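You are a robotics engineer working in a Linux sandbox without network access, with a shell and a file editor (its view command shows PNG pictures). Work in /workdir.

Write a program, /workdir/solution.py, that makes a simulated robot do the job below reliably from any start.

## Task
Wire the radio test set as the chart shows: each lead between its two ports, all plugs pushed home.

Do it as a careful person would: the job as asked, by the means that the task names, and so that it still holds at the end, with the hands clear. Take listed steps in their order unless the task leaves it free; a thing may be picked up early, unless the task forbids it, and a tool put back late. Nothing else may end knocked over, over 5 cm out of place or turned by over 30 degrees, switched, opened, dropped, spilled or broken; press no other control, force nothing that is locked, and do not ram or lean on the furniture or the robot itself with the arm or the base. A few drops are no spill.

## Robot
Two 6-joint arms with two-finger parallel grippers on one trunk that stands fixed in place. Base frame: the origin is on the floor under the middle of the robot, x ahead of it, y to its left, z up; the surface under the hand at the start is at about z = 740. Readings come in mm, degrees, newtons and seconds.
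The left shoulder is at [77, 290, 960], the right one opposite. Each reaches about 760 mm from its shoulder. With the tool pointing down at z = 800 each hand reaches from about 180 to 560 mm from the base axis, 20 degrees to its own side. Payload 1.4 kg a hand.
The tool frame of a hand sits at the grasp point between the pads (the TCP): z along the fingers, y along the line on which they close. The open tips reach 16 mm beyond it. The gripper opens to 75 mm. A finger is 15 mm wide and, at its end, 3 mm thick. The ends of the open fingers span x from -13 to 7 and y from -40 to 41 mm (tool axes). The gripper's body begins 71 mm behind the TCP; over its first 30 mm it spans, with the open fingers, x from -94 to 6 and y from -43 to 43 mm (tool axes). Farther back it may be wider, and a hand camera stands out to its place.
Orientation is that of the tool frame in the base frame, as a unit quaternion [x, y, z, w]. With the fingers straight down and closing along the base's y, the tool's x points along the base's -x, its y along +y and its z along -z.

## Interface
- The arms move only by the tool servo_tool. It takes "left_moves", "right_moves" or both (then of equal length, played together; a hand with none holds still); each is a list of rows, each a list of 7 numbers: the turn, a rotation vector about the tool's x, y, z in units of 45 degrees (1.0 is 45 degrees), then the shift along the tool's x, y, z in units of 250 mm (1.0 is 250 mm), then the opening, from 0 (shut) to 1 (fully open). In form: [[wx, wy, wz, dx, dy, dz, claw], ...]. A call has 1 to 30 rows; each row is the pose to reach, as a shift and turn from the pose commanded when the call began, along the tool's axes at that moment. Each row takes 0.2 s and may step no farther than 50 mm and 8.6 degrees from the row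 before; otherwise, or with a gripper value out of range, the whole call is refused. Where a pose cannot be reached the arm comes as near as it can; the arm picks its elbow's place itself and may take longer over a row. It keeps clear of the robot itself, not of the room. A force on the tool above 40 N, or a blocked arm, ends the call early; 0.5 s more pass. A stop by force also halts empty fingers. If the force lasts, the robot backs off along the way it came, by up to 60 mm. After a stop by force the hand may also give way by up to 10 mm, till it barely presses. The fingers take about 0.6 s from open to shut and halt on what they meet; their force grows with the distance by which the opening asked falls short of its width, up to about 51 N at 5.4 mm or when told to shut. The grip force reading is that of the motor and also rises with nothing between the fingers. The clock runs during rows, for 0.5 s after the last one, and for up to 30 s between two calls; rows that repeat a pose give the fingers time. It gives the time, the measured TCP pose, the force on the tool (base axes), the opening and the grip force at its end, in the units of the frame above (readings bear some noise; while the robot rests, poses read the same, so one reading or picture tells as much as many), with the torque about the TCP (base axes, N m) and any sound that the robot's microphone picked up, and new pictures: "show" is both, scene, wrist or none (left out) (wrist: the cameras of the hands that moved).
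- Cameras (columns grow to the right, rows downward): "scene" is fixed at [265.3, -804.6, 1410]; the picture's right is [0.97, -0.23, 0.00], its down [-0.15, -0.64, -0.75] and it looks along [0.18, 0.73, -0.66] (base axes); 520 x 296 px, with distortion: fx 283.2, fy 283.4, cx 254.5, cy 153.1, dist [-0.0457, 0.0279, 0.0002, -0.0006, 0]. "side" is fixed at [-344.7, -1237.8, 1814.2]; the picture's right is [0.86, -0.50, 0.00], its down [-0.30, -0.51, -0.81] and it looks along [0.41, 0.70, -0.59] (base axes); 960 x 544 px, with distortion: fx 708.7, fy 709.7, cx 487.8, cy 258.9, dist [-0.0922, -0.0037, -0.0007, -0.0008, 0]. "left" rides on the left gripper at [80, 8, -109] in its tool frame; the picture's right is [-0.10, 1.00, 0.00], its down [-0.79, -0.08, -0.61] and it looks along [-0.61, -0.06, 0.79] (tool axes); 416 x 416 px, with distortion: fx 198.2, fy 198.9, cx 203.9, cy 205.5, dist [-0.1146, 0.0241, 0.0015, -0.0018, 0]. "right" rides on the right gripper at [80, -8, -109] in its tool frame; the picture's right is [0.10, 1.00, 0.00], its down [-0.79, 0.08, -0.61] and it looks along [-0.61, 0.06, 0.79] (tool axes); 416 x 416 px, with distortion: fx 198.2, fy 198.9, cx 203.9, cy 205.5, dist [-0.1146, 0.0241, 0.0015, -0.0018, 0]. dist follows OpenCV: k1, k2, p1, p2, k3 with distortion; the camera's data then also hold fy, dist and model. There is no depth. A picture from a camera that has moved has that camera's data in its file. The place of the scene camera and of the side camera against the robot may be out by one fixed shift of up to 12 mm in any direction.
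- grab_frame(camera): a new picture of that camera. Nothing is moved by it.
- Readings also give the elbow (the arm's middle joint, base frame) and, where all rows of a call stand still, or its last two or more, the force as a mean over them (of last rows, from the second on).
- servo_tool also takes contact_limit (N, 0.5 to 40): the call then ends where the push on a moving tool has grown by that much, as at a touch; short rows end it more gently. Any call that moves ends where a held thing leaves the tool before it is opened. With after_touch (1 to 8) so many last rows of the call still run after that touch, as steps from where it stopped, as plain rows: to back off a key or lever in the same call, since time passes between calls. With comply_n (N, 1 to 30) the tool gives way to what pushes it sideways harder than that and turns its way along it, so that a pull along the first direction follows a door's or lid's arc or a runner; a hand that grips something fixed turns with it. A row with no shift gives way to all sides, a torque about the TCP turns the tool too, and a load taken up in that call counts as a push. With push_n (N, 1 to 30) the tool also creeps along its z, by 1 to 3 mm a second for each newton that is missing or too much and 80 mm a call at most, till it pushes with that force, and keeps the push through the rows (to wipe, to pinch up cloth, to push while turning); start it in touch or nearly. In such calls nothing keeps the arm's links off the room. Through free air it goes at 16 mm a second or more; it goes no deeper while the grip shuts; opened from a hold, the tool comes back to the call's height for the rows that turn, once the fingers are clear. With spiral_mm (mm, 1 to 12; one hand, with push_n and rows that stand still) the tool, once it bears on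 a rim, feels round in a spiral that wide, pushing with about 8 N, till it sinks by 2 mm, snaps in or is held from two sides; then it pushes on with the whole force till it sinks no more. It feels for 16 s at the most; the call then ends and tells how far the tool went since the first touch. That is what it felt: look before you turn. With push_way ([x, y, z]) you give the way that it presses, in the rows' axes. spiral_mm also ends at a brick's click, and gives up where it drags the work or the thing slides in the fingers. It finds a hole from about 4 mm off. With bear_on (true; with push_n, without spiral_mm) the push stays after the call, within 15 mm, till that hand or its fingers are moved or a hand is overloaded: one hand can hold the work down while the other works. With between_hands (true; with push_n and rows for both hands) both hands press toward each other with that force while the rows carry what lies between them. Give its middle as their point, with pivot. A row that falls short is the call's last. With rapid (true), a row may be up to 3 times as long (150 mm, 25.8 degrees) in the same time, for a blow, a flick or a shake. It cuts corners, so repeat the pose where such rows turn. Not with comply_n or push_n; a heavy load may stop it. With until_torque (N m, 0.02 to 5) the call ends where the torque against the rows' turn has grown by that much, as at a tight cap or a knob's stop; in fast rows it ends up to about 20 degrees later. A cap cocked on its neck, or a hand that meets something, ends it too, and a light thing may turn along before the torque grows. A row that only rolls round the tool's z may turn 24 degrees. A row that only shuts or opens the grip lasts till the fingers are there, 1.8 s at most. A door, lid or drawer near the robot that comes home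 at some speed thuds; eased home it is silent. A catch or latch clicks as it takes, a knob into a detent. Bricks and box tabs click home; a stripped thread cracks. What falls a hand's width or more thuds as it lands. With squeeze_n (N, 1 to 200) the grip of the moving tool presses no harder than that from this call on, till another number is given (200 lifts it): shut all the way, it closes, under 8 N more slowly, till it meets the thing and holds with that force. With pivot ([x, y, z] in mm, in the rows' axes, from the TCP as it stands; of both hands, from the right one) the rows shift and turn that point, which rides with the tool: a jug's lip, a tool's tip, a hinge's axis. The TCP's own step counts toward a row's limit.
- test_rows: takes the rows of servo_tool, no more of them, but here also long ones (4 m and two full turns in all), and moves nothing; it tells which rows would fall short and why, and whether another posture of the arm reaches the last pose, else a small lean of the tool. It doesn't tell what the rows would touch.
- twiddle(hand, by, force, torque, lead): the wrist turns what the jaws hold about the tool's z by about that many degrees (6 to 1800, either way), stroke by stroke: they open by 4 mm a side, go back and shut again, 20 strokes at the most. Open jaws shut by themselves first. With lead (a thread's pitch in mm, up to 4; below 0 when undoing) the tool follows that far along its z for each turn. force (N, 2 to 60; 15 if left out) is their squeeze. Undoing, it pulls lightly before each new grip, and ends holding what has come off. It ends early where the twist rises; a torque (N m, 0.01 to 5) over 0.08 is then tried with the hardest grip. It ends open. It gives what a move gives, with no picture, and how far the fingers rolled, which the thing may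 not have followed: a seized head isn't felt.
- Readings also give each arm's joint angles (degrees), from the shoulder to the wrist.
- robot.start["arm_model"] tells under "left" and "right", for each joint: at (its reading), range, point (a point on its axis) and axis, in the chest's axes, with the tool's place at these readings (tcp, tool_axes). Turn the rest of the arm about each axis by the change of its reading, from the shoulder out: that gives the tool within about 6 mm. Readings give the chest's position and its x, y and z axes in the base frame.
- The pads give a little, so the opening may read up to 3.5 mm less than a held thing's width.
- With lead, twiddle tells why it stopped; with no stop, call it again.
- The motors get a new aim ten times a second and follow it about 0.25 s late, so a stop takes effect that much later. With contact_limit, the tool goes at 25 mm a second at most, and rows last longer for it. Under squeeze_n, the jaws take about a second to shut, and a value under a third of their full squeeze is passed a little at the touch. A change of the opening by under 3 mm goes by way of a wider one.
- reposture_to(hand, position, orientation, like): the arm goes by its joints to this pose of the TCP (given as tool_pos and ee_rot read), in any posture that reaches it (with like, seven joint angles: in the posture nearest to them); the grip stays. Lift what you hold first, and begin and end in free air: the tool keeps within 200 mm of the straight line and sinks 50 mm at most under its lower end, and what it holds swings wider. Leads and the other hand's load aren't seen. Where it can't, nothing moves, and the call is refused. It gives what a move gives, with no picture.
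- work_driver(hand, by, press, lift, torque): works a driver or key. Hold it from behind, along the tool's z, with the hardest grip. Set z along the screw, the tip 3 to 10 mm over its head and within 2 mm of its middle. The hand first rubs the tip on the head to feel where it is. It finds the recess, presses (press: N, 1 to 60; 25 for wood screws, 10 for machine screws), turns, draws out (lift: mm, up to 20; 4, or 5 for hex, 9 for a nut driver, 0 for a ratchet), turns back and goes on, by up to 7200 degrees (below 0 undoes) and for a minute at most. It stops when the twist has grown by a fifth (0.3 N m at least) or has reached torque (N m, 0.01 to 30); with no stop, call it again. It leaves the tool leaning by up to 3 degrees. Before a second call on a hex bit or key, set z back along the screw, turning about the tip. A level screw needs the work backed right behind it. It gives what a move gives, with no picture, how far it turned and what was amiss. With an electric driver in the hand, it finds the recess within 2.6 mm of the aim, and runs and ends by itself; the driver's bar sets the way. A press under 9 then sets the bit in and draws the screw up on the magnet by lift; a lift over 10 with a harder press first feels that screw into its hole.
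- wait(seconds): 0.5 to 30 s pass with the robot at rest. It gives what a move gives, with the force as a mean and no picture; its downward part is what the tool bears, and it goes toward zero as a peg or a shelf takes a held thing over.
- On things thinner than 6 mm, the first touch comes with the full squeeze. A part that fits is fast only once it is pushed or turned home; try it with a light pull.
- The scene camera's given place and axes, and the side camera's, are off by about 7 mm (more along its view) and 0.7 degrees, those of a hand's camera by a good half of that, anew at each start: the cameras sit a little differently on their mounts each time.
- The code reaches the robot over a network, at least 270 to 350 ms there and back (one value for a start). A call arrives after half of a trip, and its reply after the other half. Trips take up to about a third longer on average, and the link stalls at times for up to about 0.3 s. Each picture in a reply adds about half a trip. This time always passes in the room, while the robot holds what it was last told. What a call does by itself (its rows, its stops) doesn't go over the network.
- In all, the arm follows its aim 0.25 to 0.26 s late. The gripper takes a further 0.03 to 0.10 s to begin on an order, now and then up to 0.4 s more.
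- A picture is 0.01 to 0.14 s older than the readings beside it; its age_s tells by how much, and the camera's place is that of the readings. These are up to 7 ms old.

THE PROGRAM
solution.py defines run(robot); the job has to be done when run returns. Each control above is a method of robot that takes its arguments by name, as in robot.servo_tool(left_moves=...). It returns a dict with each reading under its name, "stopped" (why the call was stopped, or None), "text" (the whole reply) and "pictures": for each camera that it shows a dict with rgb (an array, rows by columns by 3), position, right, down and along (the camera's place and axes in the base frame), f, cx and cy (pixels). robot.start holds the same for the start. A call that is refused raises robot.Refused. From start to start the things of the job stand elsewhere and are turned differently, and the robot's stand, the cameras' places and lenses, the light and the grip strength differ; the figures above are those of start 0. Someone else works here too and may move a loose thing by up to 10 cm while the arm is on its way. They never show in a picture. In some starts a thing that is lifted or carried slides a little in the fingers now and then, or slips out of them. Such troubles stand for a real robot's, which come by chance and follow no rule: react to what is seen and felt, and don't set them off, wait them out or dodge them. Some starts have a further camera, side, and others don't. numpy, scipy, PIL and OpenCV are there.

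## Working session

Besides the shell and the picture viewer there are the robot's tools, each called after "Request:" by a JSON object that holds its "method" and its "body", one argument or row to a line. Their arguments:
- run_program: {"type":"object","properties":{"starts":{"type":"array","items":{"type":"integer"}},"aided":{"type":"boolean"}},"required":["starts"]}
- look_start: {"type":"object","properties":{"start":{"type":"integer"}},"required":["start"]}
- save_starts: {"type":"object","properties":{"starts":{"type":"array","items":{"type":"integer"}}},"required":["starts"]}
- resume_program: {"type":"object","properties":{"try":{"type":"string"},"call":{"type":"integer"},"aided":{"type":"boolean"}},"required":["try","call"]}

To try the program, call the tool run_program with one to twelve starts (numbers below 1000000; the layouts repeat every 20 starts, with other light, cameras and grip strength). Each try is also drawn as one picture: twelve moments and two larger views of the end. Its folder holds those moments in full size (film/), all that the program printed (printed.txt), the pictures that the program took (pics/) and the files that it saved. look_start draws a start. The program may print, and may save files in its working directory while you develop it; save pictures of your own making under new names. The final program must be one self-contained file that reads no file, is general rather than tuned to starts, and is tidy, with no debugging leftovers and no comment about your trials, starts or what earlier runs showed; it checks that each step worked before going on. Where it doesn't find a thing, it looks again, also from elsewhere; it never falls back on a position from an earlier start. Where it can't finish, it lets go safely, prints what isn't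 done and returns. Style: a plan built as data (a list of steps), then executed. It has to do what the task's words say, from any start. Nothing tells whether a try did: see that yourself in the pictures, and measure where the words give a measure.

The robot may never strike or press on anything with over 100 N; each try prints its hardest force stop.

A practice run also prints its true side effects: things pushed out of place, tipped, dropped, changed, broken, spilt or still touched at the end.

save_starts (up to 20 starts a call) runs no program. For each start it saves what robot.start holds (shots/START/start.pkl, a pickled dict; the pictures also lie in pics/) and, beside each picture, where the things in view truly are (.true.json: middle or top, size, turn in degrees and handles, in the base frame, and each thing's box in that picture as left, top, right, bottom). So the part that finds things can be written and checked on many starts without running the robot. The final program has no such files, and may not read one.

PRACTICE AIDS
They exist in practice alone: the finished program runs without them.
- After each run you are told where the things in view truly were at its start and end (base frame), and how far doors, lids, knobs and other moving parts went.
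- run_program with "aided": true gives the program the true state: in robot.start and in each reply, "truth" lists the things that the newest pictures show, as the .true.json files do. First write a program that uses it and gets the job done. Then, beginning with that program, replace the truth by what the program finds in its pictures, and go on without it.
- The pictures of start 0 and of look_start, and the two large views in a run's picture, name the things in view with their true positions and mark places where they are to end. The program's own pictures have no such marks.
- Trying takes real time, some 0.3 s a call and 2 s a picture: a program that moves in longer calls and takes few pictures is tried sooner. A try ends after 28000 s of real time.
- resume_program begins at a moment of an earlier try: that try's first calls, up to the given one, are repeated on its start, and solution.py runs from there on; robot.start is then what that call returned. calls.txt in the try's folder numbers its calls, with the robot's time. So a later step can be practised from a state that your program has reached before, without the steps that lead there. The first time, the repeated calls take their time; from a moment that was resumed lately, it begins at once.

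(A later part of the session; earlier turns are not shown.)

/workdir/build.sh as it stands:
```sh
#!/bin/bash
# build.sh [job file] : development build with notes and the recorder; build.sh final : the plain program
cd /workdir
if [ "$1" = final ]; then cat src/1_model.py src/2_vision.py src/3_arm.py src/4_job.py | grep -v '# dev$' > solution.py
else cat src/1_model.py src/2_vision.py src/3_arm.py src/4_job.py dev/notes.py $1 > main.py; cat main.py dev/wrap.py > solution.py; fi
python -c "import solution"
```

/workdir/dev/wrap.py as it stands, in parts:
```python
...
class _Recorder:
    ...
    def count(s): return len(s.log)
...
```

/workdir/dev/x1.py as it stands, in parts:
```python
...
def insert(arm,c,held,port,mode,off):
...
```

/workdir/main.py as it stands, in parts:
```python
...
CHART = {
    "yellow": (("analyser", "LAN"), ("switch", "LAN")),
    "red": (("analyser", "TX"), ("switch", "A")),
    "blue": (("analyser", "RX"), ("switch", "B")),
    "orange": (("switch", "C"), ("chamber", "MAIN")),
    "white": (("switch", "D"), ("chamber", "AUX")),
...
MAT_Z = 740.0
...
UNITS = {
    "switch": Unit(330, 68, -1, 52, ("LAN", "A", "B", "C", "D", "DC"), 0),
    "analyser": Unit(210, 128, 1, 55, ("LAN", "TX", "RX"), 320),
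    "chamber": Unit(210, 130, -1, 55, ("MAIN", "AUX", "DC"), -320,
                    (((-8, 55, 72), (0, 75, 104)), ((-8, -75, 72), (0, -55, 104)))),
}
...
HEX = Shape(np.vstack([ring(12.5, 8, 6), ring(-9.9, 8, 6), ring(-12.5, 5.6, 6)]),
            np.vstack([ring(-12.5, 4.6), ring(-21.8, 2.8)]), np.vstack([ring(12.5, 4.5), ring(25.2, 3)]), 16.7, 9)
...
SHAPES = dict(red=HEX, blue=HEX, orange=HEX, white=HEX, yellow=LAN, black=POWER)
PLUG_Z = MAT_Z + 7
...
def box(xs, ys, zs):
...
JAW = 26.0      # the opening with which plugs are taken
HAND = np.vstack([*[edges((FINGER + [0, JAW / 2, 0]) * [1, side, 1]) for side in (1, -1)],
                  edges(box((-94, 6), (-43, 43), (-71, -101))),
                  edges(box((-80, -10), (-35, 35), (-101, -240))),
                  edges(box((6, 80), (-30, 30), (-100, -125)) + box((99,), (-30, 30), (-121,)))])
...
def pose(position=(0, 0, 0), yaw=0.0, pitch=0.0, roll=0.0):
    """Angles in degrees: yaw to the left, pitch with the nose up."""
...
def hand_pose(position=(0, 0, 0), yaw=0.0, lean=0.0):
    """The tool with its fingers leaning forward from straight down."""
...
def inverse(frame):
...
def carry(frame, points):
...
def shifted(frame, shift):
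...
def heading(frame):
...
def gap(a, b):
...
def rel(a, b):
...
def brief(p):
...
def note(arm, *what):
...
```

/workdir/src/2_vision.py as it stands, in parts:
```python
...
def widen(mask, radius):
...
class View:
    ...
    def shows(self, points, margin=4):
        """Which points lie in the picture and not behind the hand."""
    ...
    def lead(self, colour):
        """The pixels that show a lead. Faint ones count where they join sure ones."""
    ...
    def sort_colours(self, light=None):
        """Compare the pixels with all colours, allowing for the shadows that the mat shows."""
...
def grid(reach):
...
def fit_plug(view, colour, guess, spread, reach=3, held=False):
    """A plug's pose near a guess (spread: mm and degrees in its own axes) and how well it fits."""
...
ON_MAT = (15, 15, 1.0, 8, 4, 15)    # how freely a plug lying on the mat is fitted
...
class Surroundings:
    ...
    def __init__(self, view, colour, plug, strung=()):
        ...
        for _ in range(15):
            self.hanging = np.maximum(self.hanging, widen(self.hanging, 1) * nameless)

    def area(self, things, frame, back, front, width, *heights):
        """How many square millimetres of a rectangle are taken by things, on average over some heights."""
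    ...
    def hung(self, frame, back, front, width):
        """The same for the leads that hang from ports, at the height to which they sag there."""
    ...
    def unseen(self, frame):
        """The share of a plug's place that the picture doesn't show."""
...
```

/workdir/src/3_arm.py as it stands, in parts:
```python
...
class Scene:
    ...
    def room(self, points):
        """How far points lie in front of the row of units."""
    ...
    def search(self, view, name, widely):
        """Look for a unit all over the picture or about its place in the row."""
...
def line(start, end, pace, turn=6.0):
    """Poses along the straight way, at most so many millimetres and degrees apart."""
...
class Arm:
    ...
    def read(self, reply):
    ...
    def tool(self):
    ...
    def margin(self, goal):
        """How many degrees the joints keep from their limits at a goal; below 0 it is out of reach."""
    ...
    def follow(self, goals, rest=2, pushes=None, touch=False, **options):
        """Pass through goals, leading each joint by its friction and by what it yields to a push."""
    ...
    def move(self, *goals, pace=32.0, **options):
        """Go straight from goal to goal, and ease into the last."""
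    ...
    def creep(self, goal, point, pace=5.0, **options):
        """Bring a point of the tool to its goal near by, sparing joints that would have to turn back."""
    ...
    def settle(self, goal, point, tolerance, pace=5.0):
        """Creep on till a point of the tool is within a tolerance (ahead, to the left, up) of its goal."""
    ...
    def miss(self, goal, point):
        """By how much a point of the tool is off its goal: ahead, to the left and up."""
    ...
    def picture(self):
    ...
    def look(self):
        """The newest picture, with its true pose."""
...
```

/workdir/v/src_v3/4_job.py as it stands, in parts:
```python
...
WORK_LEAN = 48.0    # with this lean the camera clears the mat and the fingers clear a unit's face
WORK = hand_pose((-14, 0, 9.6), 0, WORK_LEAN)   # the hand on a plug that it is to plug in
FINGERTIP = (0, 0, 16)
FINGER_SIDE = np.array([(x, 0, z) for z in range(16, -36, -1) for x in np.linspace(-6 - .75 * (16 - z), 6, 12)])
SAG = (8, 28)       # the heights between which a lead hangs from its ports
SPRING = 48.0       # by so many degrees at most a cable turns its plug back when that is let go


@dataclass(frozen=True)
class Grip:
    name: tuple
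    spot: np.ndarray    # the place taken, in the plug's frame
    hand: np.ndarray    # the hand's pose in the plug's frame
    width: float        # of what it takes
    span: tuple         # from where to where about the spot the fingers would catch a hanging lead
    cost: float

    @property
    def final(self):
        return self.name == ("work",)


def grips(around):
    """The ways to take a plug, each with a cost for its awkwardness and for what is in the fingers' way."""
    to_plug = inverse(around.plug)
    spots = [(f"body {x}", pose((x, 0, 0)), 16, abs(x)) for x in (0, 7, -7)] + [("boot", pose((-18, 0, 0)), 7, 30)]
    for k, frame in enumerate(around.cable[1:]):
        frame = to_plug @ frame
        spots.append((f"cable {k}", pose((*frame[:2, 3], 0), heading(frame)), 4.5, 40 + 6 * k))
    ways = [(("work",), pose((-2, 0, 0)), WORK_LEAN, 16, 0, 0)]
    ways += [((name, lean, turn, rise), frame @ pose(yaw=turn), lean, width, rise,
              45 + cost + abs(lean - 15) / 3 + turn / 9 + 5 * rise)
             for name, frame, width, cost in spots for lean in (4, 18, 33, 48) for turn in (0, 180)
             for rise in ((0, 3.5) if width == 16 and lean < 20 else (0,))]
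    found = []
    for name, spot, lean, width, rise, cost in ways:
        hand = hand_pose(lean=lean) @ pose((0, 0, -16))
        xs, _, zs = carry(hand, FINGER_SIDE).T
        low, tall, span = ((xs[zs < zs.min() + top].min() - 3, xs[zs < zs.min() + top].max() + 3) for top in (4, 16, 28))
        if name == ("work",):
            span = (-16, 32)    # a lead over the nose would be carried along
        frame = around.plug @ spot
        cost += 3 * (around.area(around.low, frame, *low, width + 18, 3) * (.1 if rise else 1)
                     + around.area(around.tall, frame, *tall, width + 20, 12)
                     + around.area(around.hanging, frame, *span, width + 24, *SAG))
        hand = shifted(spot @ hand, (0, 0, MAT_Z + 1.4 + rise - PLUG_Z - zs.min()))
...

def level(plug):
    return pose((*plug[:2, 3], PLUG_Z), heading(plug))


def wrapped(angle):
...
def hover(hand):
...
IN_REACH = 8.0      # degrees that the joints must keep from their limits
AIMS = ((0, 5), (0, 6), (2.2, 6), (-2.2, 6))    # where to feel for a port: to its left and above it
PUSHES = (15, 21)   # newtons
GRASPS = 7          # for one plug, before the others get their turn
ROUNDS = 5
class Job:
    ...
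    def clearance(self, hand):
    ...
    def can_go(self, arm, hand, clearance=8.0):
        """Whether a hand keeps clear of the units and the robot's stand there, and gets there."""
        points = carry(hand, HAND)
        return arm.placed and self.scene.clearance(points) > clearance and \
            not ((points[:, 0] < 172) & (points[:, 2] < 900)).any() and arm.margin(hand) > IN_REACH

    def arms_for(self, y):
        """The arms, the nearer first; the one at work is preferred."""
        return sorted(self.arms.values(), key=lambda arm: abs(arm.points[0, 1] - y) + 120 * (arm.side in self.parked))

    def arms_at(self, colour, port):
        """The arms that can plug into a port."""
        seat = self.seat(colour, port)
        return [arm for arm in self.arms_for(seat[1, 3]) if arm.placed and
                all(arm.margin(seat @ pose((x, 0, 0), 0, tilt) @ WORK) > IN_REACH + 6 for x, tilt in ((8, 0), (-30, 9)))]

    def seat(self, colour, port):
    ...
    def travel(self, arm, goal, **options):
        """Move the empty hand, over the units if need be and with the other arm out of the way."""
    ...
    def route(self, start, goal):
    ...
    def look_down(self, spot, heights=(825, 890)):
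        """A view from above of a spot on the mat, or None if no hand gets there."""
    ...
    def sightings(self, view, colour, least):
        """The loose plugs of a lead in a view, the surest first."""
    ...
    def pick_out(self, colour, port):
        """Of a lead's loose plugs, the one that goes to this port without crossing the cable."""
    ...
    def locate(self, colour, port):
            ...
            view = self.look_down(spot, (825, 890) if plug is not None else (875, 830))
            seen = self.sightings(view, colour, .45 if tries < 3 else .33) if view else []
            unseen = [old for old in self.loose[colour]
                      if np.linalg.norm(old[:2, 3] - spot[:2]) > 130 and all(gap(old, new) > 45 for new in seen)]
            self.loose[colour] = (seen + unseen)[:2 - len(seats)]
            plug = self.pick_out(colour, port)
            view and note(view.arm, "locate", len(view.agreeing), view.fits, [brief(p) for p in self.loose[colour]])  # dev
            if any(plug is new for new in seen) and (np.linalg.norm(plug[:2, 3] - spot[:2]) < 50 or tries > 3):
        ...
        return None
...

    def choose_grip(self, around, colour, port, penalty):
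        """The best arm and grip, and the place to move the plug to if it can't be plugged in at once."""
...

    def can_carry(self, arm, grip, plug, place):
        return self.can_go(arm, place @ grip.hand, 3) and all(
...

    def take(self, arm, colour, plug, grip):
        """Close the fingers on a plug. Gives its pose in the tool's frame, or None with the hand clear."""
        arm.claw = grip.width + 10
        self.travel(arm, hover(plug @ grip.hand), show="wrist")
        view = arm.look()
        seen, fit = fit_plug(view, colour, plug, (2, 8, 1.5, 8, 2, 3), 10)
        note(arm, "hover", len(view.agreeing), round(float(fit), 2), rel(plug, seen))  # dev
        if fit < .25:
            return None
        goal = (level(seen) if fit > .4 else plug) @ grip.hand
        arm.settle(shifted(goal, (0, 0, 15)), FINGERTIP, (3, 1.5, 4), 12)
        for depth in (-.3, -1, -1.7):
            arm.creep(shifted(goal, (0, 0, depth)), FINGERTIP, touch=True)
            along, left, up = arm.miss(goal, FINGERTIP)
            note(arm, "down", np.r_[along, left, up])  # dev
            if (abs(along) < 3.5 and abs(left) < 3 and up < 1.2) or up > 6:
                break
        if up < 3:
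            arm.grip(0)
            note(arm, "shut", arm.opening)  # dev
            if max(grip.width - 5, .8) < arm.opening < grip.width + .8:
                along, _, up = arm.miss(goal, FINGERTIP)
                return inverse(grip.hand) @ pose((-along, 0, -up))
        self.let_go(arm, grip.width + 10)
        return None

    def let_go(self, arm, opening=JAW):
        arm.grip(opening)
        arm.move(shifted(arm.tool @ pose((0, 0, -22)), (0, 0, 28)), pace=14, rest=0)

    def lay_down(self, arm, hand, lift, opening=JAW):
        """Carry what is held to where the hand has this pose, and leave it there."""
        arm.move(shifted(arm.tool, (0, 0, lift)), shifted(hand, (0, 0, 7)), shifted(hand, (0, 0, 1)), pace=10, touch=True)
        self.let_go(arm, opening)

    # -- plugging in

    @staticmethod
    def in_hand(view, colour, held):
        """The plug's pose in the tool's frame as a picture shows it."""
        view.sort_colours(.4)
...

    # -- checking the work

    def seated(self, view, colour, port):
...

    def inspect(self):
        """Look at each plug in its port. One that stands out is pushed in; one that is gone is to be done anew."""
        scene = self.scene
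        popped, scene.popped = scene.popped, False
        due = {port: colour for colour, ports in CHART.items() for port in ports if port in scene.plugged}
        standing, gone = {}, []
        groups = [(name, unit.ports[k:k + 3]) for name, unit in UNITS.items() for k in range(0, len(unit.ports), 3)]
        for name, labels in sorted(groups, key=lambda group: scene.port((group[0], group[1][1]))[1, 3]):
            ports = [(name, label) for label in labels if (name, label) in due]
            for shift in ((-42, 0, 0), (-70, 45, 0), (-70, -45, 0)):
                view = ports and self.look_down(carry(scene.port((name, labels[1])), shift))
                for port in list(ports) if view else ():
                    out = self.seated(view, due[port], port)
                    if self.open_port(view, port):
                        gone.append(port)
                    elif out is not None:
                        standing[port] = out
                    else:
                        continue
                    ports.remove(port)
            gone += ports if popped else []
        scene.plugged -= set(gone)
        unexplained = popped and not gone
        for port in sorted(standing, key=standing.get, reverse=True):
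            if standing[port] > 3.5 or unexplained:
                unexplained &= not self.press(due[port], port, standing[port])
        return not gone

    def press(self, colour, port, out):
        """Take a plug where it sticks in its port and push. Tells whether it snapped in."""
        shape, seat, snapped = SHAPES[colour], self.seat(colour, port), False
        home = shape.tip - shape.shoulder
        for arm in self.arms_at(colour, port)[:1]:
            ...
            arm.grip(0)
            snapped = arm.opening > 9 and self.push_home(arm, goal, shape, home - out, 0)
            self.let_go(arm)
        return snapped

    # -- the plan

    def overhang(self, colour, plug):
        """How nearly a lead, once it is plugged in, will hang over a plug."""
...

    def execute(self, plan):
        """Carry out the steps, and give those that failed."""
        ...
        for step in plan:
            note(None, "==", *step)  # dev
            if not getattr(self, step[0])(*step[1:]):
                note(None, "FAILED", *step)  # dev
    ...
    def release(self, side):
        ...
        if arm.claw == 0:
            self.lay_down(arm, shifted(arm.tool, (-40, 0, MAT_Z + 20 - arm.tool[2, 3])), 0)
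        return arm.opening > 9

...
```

```bash
cd /workdir; cat > /tmp/edit.py <<'EOF'
def sub(path, pairs):
    s = open(path).read()
    for a, b in pairs:
        assert s.count(a) == 1, (path, s.count(a), a[:70])
        s = s.replace(a, b)
    open(path, 'w').write(s)
def between(path, start, end, new):
    s = open(path).read()
    assert s.count(start) == 1, (s.count(start), start)
    i = s.index(start); j = s.index(end, i + 1) if end else len(s)
    open(path, 'w').write(s[:i] + new + s[j:])
EOF
cp /tmp/edit.py dev/edit.py
python - <<'EOF'
import sys; sys.path.insert(0,'dev')
from edit import *
P='src/4_job.py'
between(P, 'SAG = (8, 28)', 'def level(plug):', '''SPRING = 48.0       # by so many degrees at most a cable turns its plug back when that is let go
DROOP = 1.2         # by so many degrees a plug's nose hangs down in the fingers


@dataclass(frozen=True)
class Grip:
    name: tuple
    cost: float         # for its awkwardness and for what is in the fingers' way
    spot: np.ndarray    # the place taken, in the plug's frame
    hand: np.ndarray    # the hand's pose in the plug's frame
    width: float        # of what it takes
    span: tuple         # from where to where about the spot the fingers would catch a hanging lead
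    retreat: float = 0.0    # how far the plug is drawn back from under a lead before it is lifted

    @property
    def final(self):
        return self.name[0] == "work"


def finger_span(lean, height):
    """From where to where about its tip a finger reaches below some height."""
    xs, _, zs = carry(hand_pose(lean=lean), FINGER_SIDE - FINGERTIP).T
    xs = xs[zs < zs.min() + height]
    return xs.min() - 3, xs.max() + 3


def obstruction(around, spot, lean, width, span, rise=0.0):
    """A cost for what lies or hangs where the open fingers come down."""
    frame = around.plug @ spot
    return (3 * around.area(around.low, frame, *finger_span(lean, 4), width + 12, 3) * (.1 if rise else 1)
            + 3 * around.area(around.tall, frame, *finger_span(lean, 16), width + 18, 12)
            + 3 * around.hung(frame, *span, width + 11) + .45 * around.hung(frame, *finger_span(lean, 28), width + 24))


def working_grips(around):
    """The ways to take a plug for plugging it in."""
    spot, span = pose((-2, 0, 0)), (-11, 9)
    cost, over_nose = obstruction(around, spot, WORK_LEAN, 16, span), around.hung(around.plug, 7, 28, 16)
    return [Grip(("work", retreat), cost + more, spot, WORK, 16, span, retreat)
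            for retreat, more in ((0, 3 * over_nose), (35, 10 + .3 * over_nose))]


def shifting_grips(around):
    """The ways to take a plug, by its body or its cable, for moving it to a better place."""
    spots = [(f"body {x}", pose((x, 0, 0)), 16, abs(x)) for x in (0, 7, -7)]
    for k, frame in enumerate(around.cable[1:]):
        frame = inverse(around.plug) @ frame
        spots.append((f"cable {k}", pose((*frame[:2, 3], 0), heading(frame)), 4.5, 40 + 6 * k))
    grips = []
    for (name, frame, width, cost), lean, turn in product(spots, (4, 18, 33, 48), (0, 180)):
        spot, span = frame @ pose(yaw=turn), finger_span(lean, 18)
        hand = spot @ hand_pose(lean=lean) @ pose((0, 0, -16))
        lowest = PLUG_Z + carry(hand, FINGER_SIDE)[:, 2].min()
        for rise in (0, 3.5) if width == 16 and lean < 20 else (0,):
            awkwardness = 45 + cost + abs(lean - 15) / 3 + turn / 9 + 5 * rise
            grips.append(Grip((name, lean, turn, rise), awkwardness + obstruction(around, spot, lean, width, span, rise),
                              spot, shifted(hand, (0, 0, MAT_Z + 1.4 + rise - lowest)), width, span))
    return grips


''')
between(P, 'AIMS = ((0, 5)', 'GRASPS = 7', '''AIMS = ((0, 3.5), (0, 5.5), (2, 5), (-2, 5), (0, 2), (0, 7))    # where to feel for a port: to its left and above it
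PUSHES = ((15, 0), (21, 2.5))   # newtons, and the degrees by which the plug is rocked meanwhile
CARRY_Z = MAT_Z + 64    # a hand at this height takes a plug over the other leads
LEAD_REACH = 335.0  # how far from its port a lead's other plug can lie
OVERHUNG = .4       # a plug that a lead will hang over more nearly than this is moved beforehand
''')
sub(P, [
('''        points = carry(hand, HAND)
        return arm.placed and self.scene.clearance(points) > clearance and \\
            not ((points[:, 0] < 172) & (points[:, 2] < 900)).any() and arm.margin(hand) > IN_REACH

    def arms_for(self, y):
        """The arms, the nearer first; the one at work is preferred."""
        return sorted(self.arms.values(), key=lambda arm: abs(arm.points[0, 1] - y) + 120 * (arm.side in self.parked))
''', '''        points = carry(hand, HAND)
        x, y, z = points.T
        return (arm.placed and not ((x < 172) & (np.abs(y) < 465) & (z < 900)).any()
                and self.scene.clearance(points) > clearance and arm.margin(hand) > IN_REACH)

    def arms_for(self, y, habit=120):
        """The arms, the nearer first; the one at work counts as so much nearer."""
        return sorted(self.arms.values(), key=lambda arm: abs(arm.points[0, 1] - y) + habit * (arm.side in self.parked))
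'''),
('self.arms_for(seat[1, 3]) if arm.placed', 'self.arms_for(seat[1, 3], 30) if arm.placed'),
('''            seen = self.sightings(view, colour, .45 if tries < 3 else .33) if view else []
''', '''            seen = self.sightings(view, colour, .45 if tries < 3 else .33) if view else []
            if view and plug is not None and all(gap(plug, new) > 45 for new in seen):
                partly_hidden, fit = fit_plug(view, colour, plug, ON_MAT, 4)
                seen += [level(partly_hidden)] if fit > .3 else []
                view.fits.append(("again", round(float(fit), 2)))  # dev
'''),
])
between(P, '    def choose_grip(', '    def can_carry(', '''    def choose_grip(self, around, colour, port, tried, coming=()):
        """The best cost, arm and grip, and the place to move the plug to if it isn't plugged in at once."""
        def cost_of(grip):
            return grip.cost + 40 * tried[grip.name] + 25 * tried["moves"] * (not grip.final)

        plugging = self.arms_at(colour, port)
        choices, places = [], None
        for grip in sorted(shifting_grips(around) + ([] if coming else working_grips(around)), key=cost_of):
            cost, hand = cost_of(grip), around.plug @ grip.hand
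            if len(choices) >= 10 or any(choice[0] <= cost for choice in choices):
                break
            stations = hand, hover(hand), around.plug @ pose((-grip.retreat, 0, 0)) @ grip.hand
            arm = next((arm for arm in (plugging if grip.final else self.arms_for(hand[1, 3]))
                        if all(self.can_go(arm, station, 3) for station in stations)), None)
            if arm and grip.final:
                choices.append((cost, arm, grip, None))
            elif arm:
                places = places or self.clear_places(around, colour, port, plugging, coming)
                ways = [(cost + more + self.hindrance(around, grip, place), place) for more, place in places]
                for total, place in sorted(ways, key=lambda way: way[0]):
                    if self.can_carry(arm, grip, around.plug, place):
                        choices.append((total, arm, grip, place))
                        break
        return min(choices, key=lambda choice: choice[0], default=None)

    def clear_places(self, around, colour, port, plugging, coming):
        """Places near by, with their costs, where a plug would come to lie free and handy for plugging in."""
        plug, target = around.plug, self.scene.port(port)
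        tether = [self.scene.port(end) for end in CHART[colour] if end in self.scene.plugged]
        anchor = carry(around.cable[-1], (10 * len(around.cable) - 80, 0, 0))
        turn = wrapped(heading(target) - heading(plug))
        places = []
        for shift, share in product(grid(6) * 18, (0, 1, 1.5) if abs(turn) > 25 else (0,)):
            place = pose(plug[:3, 3] + (*shift, 0), heading(plug) + np.clip(share * turn, -130, 130))
            pull = place[:2, 3] - anchor[:2]
            spring = wrapped(np.degrees(np.arctan2(pull[1], pull[0])) - heading(place))
            rest = place @ pose(yaw=np.clip(spring, -SPRING, SPRING))
            if (self.scene.room(place[None, :3, 3])[0] < 55 or place[0, 3] < 290
                    or any(gap(place, end) > max(300, gap(plug, end)) for end in tether)
                    or (not shift.any() and abs(wrapped(heading(rest) - heading(plug))) < 25)):
                continue
            cost = (around.area(around.foreign, rest, -25, 20, 46, 3) + around.hung(rest, -26, 38, 52)
                    + 250 * self.overhang(coming, rest) + 60 * around.unseen(rest)
                    + .25 * np.linalg.norm(shift) + .05 * gap(place, target) + 4 * share
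                    + .4 * abs(wrapped(heading(rest) - heading(target))) + .5 * max(0, 70 - np.linalg.norm(pull)))
            places.append((cost, place, rest))
        handy, others = [], []
        for cost, place, rest in sorted(places, key=lambda each: each[0])[:250]:
            if any(self.can_go(arm, rest @ WORK) for arm in plugging):
                handy.append((cost, place))
            else:
                others.append((cost + (70 if coming else 100 + .6 * gap(place, target)), place))
            if len(handy) == 30:
                break
        return handy + sorted(others, key=lambda each: each[0])[:15]

    @staticmethod
    def hindrance(around, grip, place):
        """How much the fingers would brush on the way to a place: they must not drag a hanging lead."""
        return sum(around.hung(each @ grip.spot, *grip.span, grip.width + 18)
                   + .1 * around.area(around.tall, each, -20, 25, 24, 12) for each in line(around.plug, place, 15, 40))

''')
between(P, '    def take(self', '    # -- checking the work', '''    def take(self, arm, colour, plug, grip):
        """Close the fingers on a plug. Gives its pose in the tool's frame, or None with the hand clear."""
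        arm.claw = grip.width + 10
        if not self.travel(arm, hover(plug @ grip.hand), show="wrist"):
            return None
        view = arm.look()
        seen, fit = fit_plug(view, colour, plug, (2, 8, 1.5, 8, 2, 3), 10)
        note(arm, "hover", len(view.agreeing), round(float(fit), 2), rel(plug, seen))  # dev
        if fit < .25 and view.shows(carry(plug, box((-12, 12), (-7, 7), (0,)))).all():
            return None
        goal = (level(seen) if fit > .4 else plug) @ grip.hand
        arm.settle(shifted(goal, (0, 0, 15)), FINGERTIP, (3, 1.5, 4), 12)
        for depth in (-.3, -1, -1.7):
            arm.creep(shifted(goal, (0, 0, depth)), FINGERTIP, touch=True)
            along, left, up = arm.miss(goal, FINGERTIP)
            note(arm, "down", np.r_[along, left, up])  # dev
            if (abs(along) < 3.5 and abs(left) < 3 and up < 1.2) or up > 6:
                break
        if up < 3:
            arm.grip(0)
            note(arm, "shut", arm.opening)  # dev
            if (11 if grip.final else 0) <= arm.opening < 15.8:
                along, _, up = arm.miss(goal, FINGERTIP)
                self.loose[colour] = [other for other in self.loose[colour] if other is not plug]
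                return inverse(grip.hand) @ pose((-along, 0, -up), 0, -DROOP)
        self.let_go(arm, grip.width + 10)
        return None

    def let_go(self, arm, opening=JAW):
        arm.grip(opening)
        arm.move(shifted(arm.tool @ pose((0, 0, -22)), (0, 0, 28)), pace=14, rest=0)

    def lay_down(self, arm, colour, grip, place):
        """Carry the held plug to a place and leave it there. A plug that is lost is noted where the hand is."""
        hand = place @ grip.hand
        z = CARRY_Z if grip.final else hand[2, 3] + 7
        way = [shifted(end, (0, 0, z - end[2, 3])) for end in (arm.tool, hand)]
        if grip.final and arm.opening < .8:
            place = level(arm.tool)
        elif not arm.move(*way, shifted(hand, (0, 0, 1)), pace=16 if grip.final else 10, touch=True):
            place = level(arm.tool @ inverse(grip.hand))
        self.loose[colour].append(place)
        self.let_go(arm, grip.width + 10)

    def clear(self, colour, coming):
        """Move a lead's plugs from where the first of the leads that come before it is going to hang."""
        def overhung(plug):
            return self.overhang(coming[:1], plug) > OVERHUNG

        for port, plug in self.awaited(colour).items():
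            if plug is not None and plug is self.pick_out(colour, port) and overhung(plug):
                note(None, "== clear", colour, port, coming)  # dev
                around = self.locate(colour, port)
                choice = around and overhung(around.plug) and self.choose_grip(around, colour, port, Counter(), coming)
                if choice and choice[0] < 400 and not overhung(choice[3]):
                    cost, arm, grip, place = choice
                    note(arm, "grip", arm.side, grip.name, round(grip.cost), round(cost), "work", 0, brief(place))  # dev
                    if self.take(arm, colour, around.plug, grip) is not None:
                        self.lay_down(arm, colour, grip, place)
        return True

    # -- plugging in

    @staticmethod
    def in_hand(view, colour, held):
        """The plug's pose in the tool's frame, set right by a picture."""
        view.sort_colours(.4)
        guess = view.pose @ view.arm.tool_in_camera @ held
        rolled = guess @ pose(roll=30 if SHAPES[colour] is HEX and view.opening < 13.4 else 0)
        plug, fit = fit_plug(view, colour, rolled, (.5, .7, 2.5, 3, 1, 1), 5, True)
        up = carry(inverse(guess), plug[:3, 3])[2]
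        note(view.arm, "in hand", round(float(fit), 2), round(float(up), 1))  # dev
        return held @ pose((0, 0, up - np.clip(up / 2, -1, 1))) if fit > .33 else held

    def plug_in(self, arm, colour, port, grip, held):
        """Bring the held plug to its port, feel for the hole and push it home."""
        scene, shape = self.scene, SHAPES[colour]

        def goal(depth, left=0.0, up=0.0, tilt=shape.tilt):
            """The hand's pose with the plug's tip so far inside the port."""
            return scene.port(port) @ pose((depth, left, up), 0, tilt) @ pose((-shape.tip, 0, 0)) @ inverse(held)

        def tip():
            return carry(inverse(scene.port(port)) @ arm.tool @ held, (shape.tip, 0, 0))

        back = np.clip(50 - scene.room(arm.tool[None, :3, 3])[0], 0, 15) + 15 * (tip()[0] > -35)
        drawn = arm.tool @ held @ pose((-max(back, grip.retreat), 0, 0)) @ inverse(held)
        lifted = shifted(drawn, (0, 0, 4 if grip.retreat else 12))
        high = shifted(lifted, (-back / 2, 0, max(0, CARRY_Z - lifted[2, 3])))
        going = arm.move(lifted, high, *self.route(high, goal(-32, 0, 22)), goal(-14, 0, 5), pace=22, show="wrist")
        drift = 0.0
        for left, up in AIMS:
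            if not going or arm.opening < 9:
                break
            view = arm.look()
            held = self.in_hand(view, colour, held)
            note(arm, "standoff", view.agreeing.count(port[0]), tip())  # dev
            left -= drift
            arm.settle(goal(-4, left, up), carry(held, (shape.tip, 0, 0)), (2.5, .7, 1.5), 4)
            _, first_left, first_up = tip()
            note(arm, "ready", tip())  # dev
            # Pressed on the face above the port, the tip slides down with the soft wrist till the hole takes it.
            arm.follow([goal(depth, left, up) for depth in np.arange(-3, 7.6 + max(up, 4), 1.5)], touch=True)
            depth, left, up = tip()
            note(arm, "probe", tip())  # dev
            if up > -4.5 and self.push_home(arm, lambda depth, tilt: goal(depth, left, up, tilt), shape, depth, shape.tilt):
                return True
            drift = (left - first_left) * np.clip(first_up / max(first_up - up, 1), 0, 1)
            depth, left, up = tip()
            if depth < 4:   # the tip is on the face, which tells how far it stands out of the fingers
                held = held @ pose((np.clip(.5 - depth, -2, 3), 0, 0))
            popped = scene.popped
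            going = arm.move(goal(-6, left, up), goal(-14, 0, 5), pace=4, show="wrist")
            scene.popped = popped
        return False

    def push_home(self, arm, goal, shape, depth, tilt):
        """Level the plug under a light push, then push till it is heard to snap in."""
        way = (goal(0, -6) @ inverse(WORK))[:3, 0]
        home = shape.tip - shape.shoulder + 1
        rows = [(goal(depth + 1, tilt * share), 5) for share in (.75, .5, .25, 0)]
        for force, rocking in PUSHES:
            rows += [(goal(home, 0), force * share) for share in (.45, .65, .85)]
            rows += [(goal(home, rocking * side), force) for side in (1, 1, -1, -1, 0)]
            rows += [(goal(home, 0), force * share) for share in (.7, .35, .1, 0)]
            arm.follow([hand for hand, _ in rows], pushes=[way * push for _, push in rows], touch=True, rest=1)
            note(arm, "push", arm.heard, rel(goal(home, 0) @ inverse(WORK), arm.tool @ inverse(WORK)))  # dev
            if "snap" in arm.heard:
                return True
            if arm.opening < 9 or gap(arm.tool, goal(home, 0)) > 10:
                break
            rows = []
        return False

    def connect(self, colour, port):
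        """Get one plug of a lead into its port, moving it clear of other things first if need be."""
        tried = Counter()
        for _ in range(GRASPS):
            if max(arm.reply["clock"] for arm in self.arms.values()) > 1400: return False  # dev
            around = self.locate(colour, port)
            choice = around and self.choose_grip(around, colour, port, tried)
            if choice is None:
                return False
            cost, arm, grip, place = choice
            note(arm, "grip", arm.side, grip.name, round(grip.cost), round(cost), "work", round(min(g.cost for g in working_grips(around))), place is not None and brief(place))  # dev
            tried[grip.name] += 1
            held = self.take(arm, colour, around.plug, grip)
            if held is None:
                continue
            if not grip.final:
                tried["moves"] += 1
            elif self.plug_in(arm, colour, port, grip, held):
                self.scene.plugged.add(port)
                self.let_go(arm)
                return True
            else:
                place = around.plug @ pose((-grip.retreat, 0, 0))
            self.lay_down(arm, colour, grip, place)
        return False

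''')
between(P, '''        scene.plugged -= set(gone)''', '    def press(', '''        scene.plugged -= set(gone)
        for port, out in standing.items():
            if out > (2 if popped else 3.5):
                self.press(due[port], port, out)
        return not gone

''')
between(P, '    def overhang(', '    def execute(', '''    def overhang(self, leads, plug):
        """How nearly any of some leads, once it is plugged in, will hang over a plug: from 0 to 1."""
        angle, nearest = np.linspace(0, np.pi, 30)[:, None], np.inf
        for colour in leads:
            a, b = (self.scene.port(port)[:2, 3] for port in CHART[colour])
            bow = (a + b) / 2 + (a - b) / 2 * np.cos(angle) + np.abs(np.sin(angle)) ** .7 * (-137, 0)
            nearest = min(nearest, np.linalg.norm(bow - carry(plug, (4, 0, 0))[:2], axis=1).min())
        return np.exp(-(nearest / 33) ** 2)

    def open_ports(self):
        return [(colour, port) for colour, ports in CHART.items() for port in ports if port not in self.scene.plugged]

    def awaited(self, colour):
        """A lead's open ports in the order of work, each with where its plug should lie by then, if that is known."""
        plugs = {port: self.pick_out(colour, port) for port in CHART[colour] if port not in self.scene.plugged}
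        if len(self.loose[colour]) < 2:
            return plugs
        # Begin with the end that drags the other one least astray.
        outward = {port: sign * (self.scene.port(port)[1, 3] - plugs[port][1, 3]) for sign, port in zip((1, -1), plugs)}
        first, second = sorted(plugs, key=outward.get, reverse=bool(min(outward.values()) < -40))
        end, trailing = self.scene.port(first), plugs[second]
        if gap(end, trailing) > LEAD_REACH:
            trailing = shifted(trailing, (end - trailing)[:3, 3] * (1 - LEAD_REACH / gap(end, trailing)))
        return {first: plugs[first], second: trailing}

    def wiring_plan(self):
        """The steps for the open ports, in the order in which the leads are least in each other's way."""
        leads = {colour: self.awaited(colour) for colour, _ in self.open_ports()}
        trouble = {(first, later): self.crowding[first, later]
                   + sum(self.overhang([first], plug) for plug in leads[later].values() if plug is not None)
                   for first, later in permutations(leads, 2)}
        order = min(permutations(leads), key=lambda order: sum(map(trouble.get, combinations(order, 2))))
        steps = []
        for k, colour in enumerate(order):
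            steps += [("clear", order[later], order[k:later]) for later in range(k + 1, len(order))]
            steps += [("connect", colour, port) for port in leads[colour]]
        return steps + [("inspect",)]

''')
sub(P, [
('''            note(None, "==", *step)  # dev
''', '''            step[0] == "clear" or note(None, "==", *step)  # dev
'''),
('''            self.lay_down(arm, shifted(arm.tool, (-40, 0, MAT_Z + 20 - arm.tool[2, 3])), 0)
''', '''            back = shifted(arm.tool, (-40, 0, 0))
            arm.move(back, shifted(back, (0, 0, MAT_Z + 20 - back[2, 3])), pace=10, touch=True)
            self.let_go(arm)
'''),
])
sub('src/2_vision.py', [
('''            self.hanging = np.maximum(self.hanging, widen(self.hanging, 1) * nameless)
''', '''            self.hanging = np.maximum(self.hanging, widen(self.hanging, 1) * nameless)
        self.low, self.tall = self.low * (1 - self.hanging), self.tall * (1 - self.hanging)
'''),
])
EOF
./build.sh; cat dev/brief.py; cat dev/evals.py
```

```text
"""brief.py RUN [from-to] : one line per grasp"""
import re,sys
L=open(f'/workdir/runs/{sys.argv[1]}/notes.txt').read().split('\n')
a,b=map(int,sys.argv[2].split('-')) if len(sys.argv)>2 else (0,10**6)
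out=[];k=0;loc=''
for l in L:
    w=l.split()
    if not w: continue
    if w[0].isdigit(): k=int(w[0])
    if not a<=k<=b: continue
    st=' STOP' if 'stopped' in l or 'blocked' in l else ''
    if w[0]=='==': out.append(re.sub(r"[(),']|connect ",'',l))
    elif w[0]=='FAILED': out.append('FAILED')
    elif w[0]=='stock': pass
    elif w[3]=='locate':
        m=re.search(r'locate \d+ (\[.*?\]) (\[.*?\])',l); loc+=' L'+re.sub(r'[ ]','',m[1]).replace('0.','.'); last=re.sub(' ','',m[2])
    elif w[3]=='grip':
        m=re.search(r"grip (\w)\w+ \((.*?)\) (\d+) (\d+) work (\d+) (False|\(.*?\))",l)
        out.append(f"  {k} {w[1]}{loc[-30:]} {last} {m[1]} {re.sub(r'[, ]+',' ',m[2]).replace(chr(39),'').strip()} c{m[4]}"+(f" w{m[5]}->{m[6].replace(' ','')}" if m[6]!='False' else '')); loc=''
    elif not out: pass
    elif w[3]=='hover': out[-1]+=f' h{w[5]}'+st
    elif w[3]=='down': out[-1]=re.sub(r' d\[.*\]$','',out[-1])+st+' d'+re.search(r'\[.*?\]',l)[0].replace(' ',',')
    elif w[3]=='shut': out[-1]+=f' s{w[4]}'+st
    elif w[3]=='ready': pass
    elif w[3]=='standoff': out[-1]+=st
    elif w[3]=='in':
        m=re.search(r'in hand (\S+) \[(.*?)\] (\S+) \[(.*?)\]',l); out[-1]+=f' i{w[5]}'+('SW' if float(m[3])>=max(float(m[1])+.03,.45)-1e-6 and abs(float(m[4].split()[1]))>8 else '')
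    elif w[3]=='probe': out[-1]+=' p'+re.search(r'\[.*?\]',l)[0].replace(' ',',')+st
    elif w[3]=='push': out[-1]+=(' SNAP' if 'snap' in l else ' x')+st
    elif w[3]=='seat': out[-1]+=' '+w[4][:3]+w[7]+'/'+w[8].strip('[')
    elif w[3]=='survey': out[-1]+=' '+' '.join(w[4:9])
    else: out[-1]+=' {'+' '.join(w[3:9])+'}'
print('\n'.join(out))
"""evals.py run:k run:k ... : the view of a locate call with masks"""
import sys; sys.path.insert(0,'/workdir/dev'); sys.path.insert(0,'/workdir')
from views import *; from pics import save,label
import main as m, cv2, functools
views=functools.lru_cache(3)(views)
def show(ds,out='a',cols=3,r=90,s=1.45):
    ims=[]
    for d in ds:
        v,sc=make(m,d); c=d['colour']
        f=sorted(m.find_plugs(v,c,sc.on_mat),key=lambda e:np.linalg.norm(e[0][:2,3]-d['spot'][:2]))
        if not f: continue
        strung=[l for l,e in m.CHART.items() if sc.plugged&set(e)]
        a=m.Surroundings(v,c,m.level(f[0][0]),strung)
        im=np.clip(v.rgb,0,255).astype(np.uint8); ov=im.copy()
        ov[a.low>0]=(255,255,0); ov[a.tall>0]=(0,255,255); ov[a.hanging>0]=(255,0,255)
        x,y=v.project(f[0][0][:3,3]).astype(int); x=np.clip(x,r,416-r); y=np.clip(y,r,416-r)
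        t=np.hstack([cv2.resize(i[y-r:y+r,x-r:x+r][::-1,::-1],None,fx=s,fy=s,interpolation=cv2.INTER_CUBIC) for i in(im,ov)])
        ims.append(label(t,f"{d['run'][-2:]} {d['k']} {c} w{m.grips(a)[0].cost:.0f}"))
    save(ims,out,cols)
def pick(args,pre):
    for a in args:
        s,k=a.split(':'); yield next(d for d in views(f'{pre}_start{s}') if d['k']==int(k))
if __name__=='__main__': show(list(pick(sys.argv[2:],sys.argv[1])))
```

```bash
cd /workdir; python - <<'EOF'
import sys; sys.path.insert(0,'dev')
from edit import *
P='src/4_job.py'
between(P, '    def inspect(self):', '    def press(', '''    def inspect(self):
        """Look at all ports. A plug that stands out is pushed in; one that is gone is to be done anew."""
        scene = self.scene
        popped, scene.popped = scene.popped, False
        due = {port: colour for colour, ports in CHART.items() for port in ports}
        standing, empty = {}, set()
        groups = [(name, unit.ports[k:k + 3]) for name, unit in UNITS.items() for k in range(0, len(unit.ports), 3)]
        for name, labels in sorted(groups, key=lambda group: scene.port((group[0], group[1][1]))[1, 3]):
            for shift in ((-42, 0, 0), (-70, 45, 0), (-70, -45, 0)):
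                ports = [(name, label) for label in labels if (name, label) not in {*standing, *empty}]
                view = ports and self.look_down(carry(scene.port((name, labels[1])), shift))
                for port in ports if view else ():
                    out = self.seated(view, due[port], port)
                    if self.open_port(view, port):
                        empty.add(port)
                    elif out is not None:
                        standing[port] = out
        doubtful = [port for port, out in standing.items() if out > (2 if popped else 3.5) or port not in scene.plugged]
        scene.plugged = set(standing) if popped else (scene.plugged - empty) | set(standing)
        for port in doubtful:
            if not self.press(due[port], port, standing[port]):
                scene.plugged.discard(port)
        return not self.open_ports()

''')
sub(P, [
('''        """Take a plug where it sticks in its port and push. Tells whether it snapped in."""
        shape, seat, snapped = SHAPES[colour], self.seat(colour, port), False
''', '''        """Take a plug where it sticks in its port and push. Tells whether it is home then."""
        shape, seat, done = SHAPES[colour], self.seat(colour, port), False
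'''),
('''            snapped = arm.opening > 9 and self.push_home(arm, goal, shape, home - out, 0)
            self.let_go(arm)
        return snapped
''', '''            done = arm.opening > 9 and (self.push_home(arm, goal, shape, home - out, 0) or out < 3.5)
            self.let_go(arm)
        return done
'''),
])
sub('dev/evals.py', [('''w{m.grips(a)[0].cost:.0f}"''', '''w{[round(g.cost) for g in m.working_grips(a)]}"''')])
sub('dev/brief.py', [('''        m=re.search(r'in hand (\\S+) \\[(.*?)\\] (\\S+) \\[(.*?)\\]',l); out[-1]+=f' i{w[5]}'+('SW' if float(m[3])>=max(float(m[1])+.03,.45)-1e-6 and abs(float(m[4].split()[1]))>8 else '')''', '''        out[-1]+=f' i{w[5]}/{w[6]}' '''),
("    else: out[-1]+=' {'+' '.join(w[3:9])+'}'", "    else: out[-1]+=' {'+' '.join(w[3:])[:150]+'}'")])
EOF
./build.sh; timeout 550 python dev/evals.py 015 3:129 3:202 3:430 5:56 5:433 5:522 5:532 2:130 2:154 2:188 2:303 4:153
```

```text
(no output)
```

View /workdir/v/a.png

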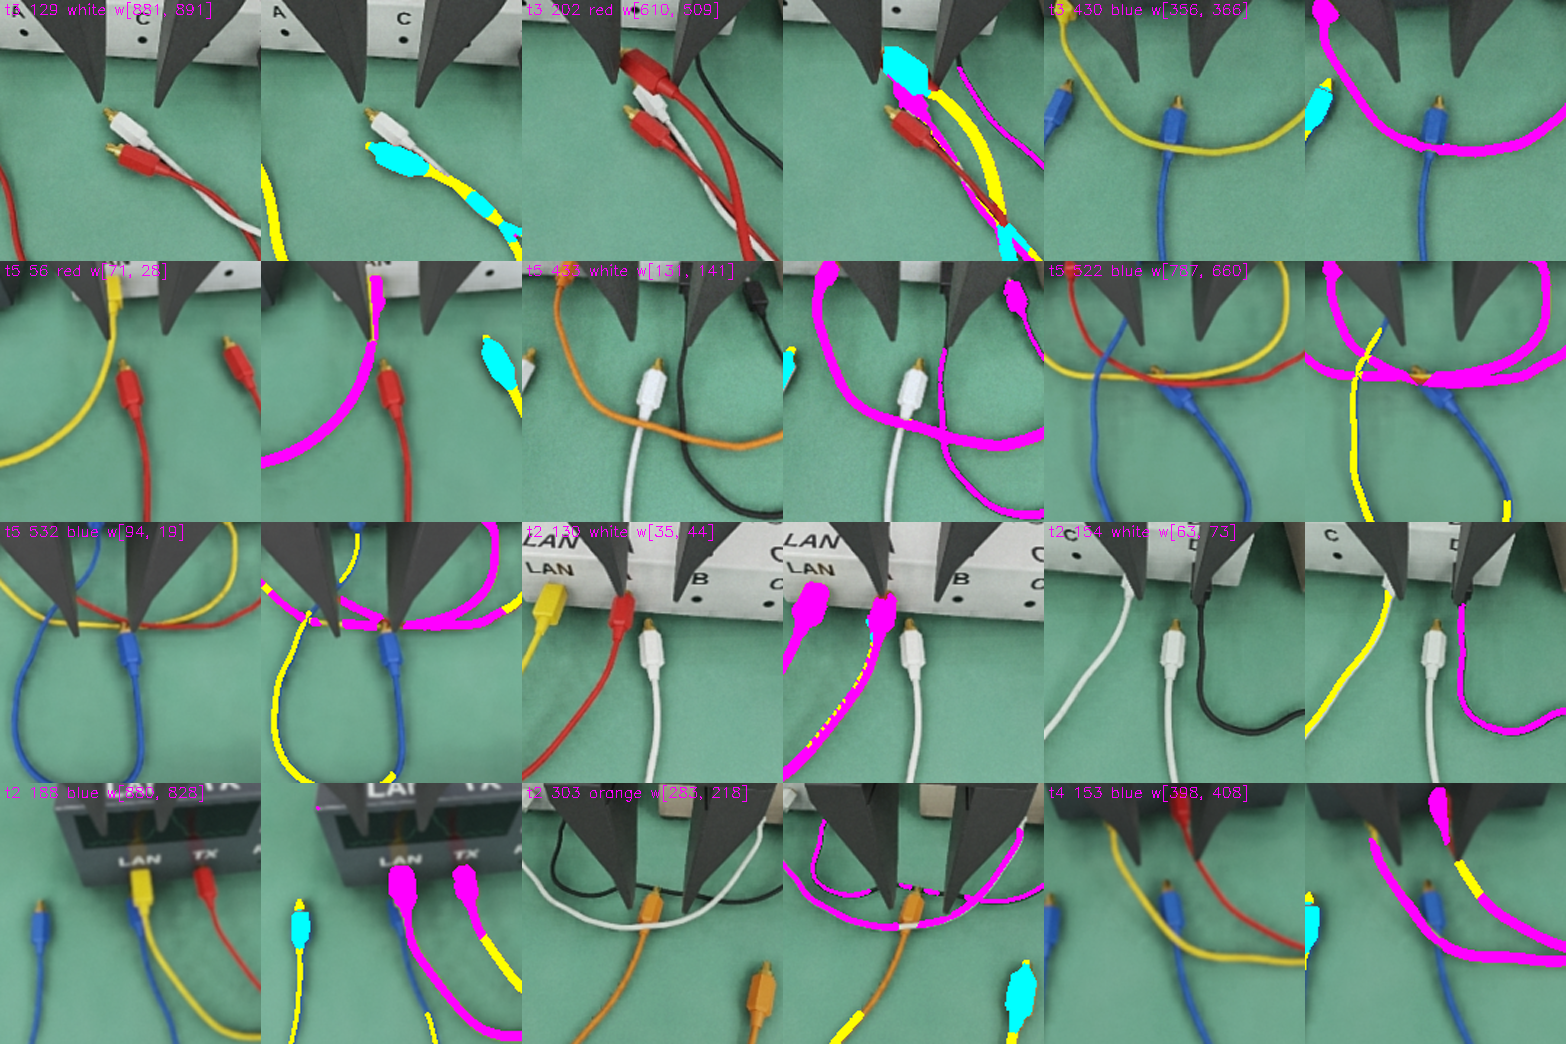

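```bash
cd /workdir; rm -f runs/015_*/log.pkl; ./build.sh
```

```text
(no output)
```

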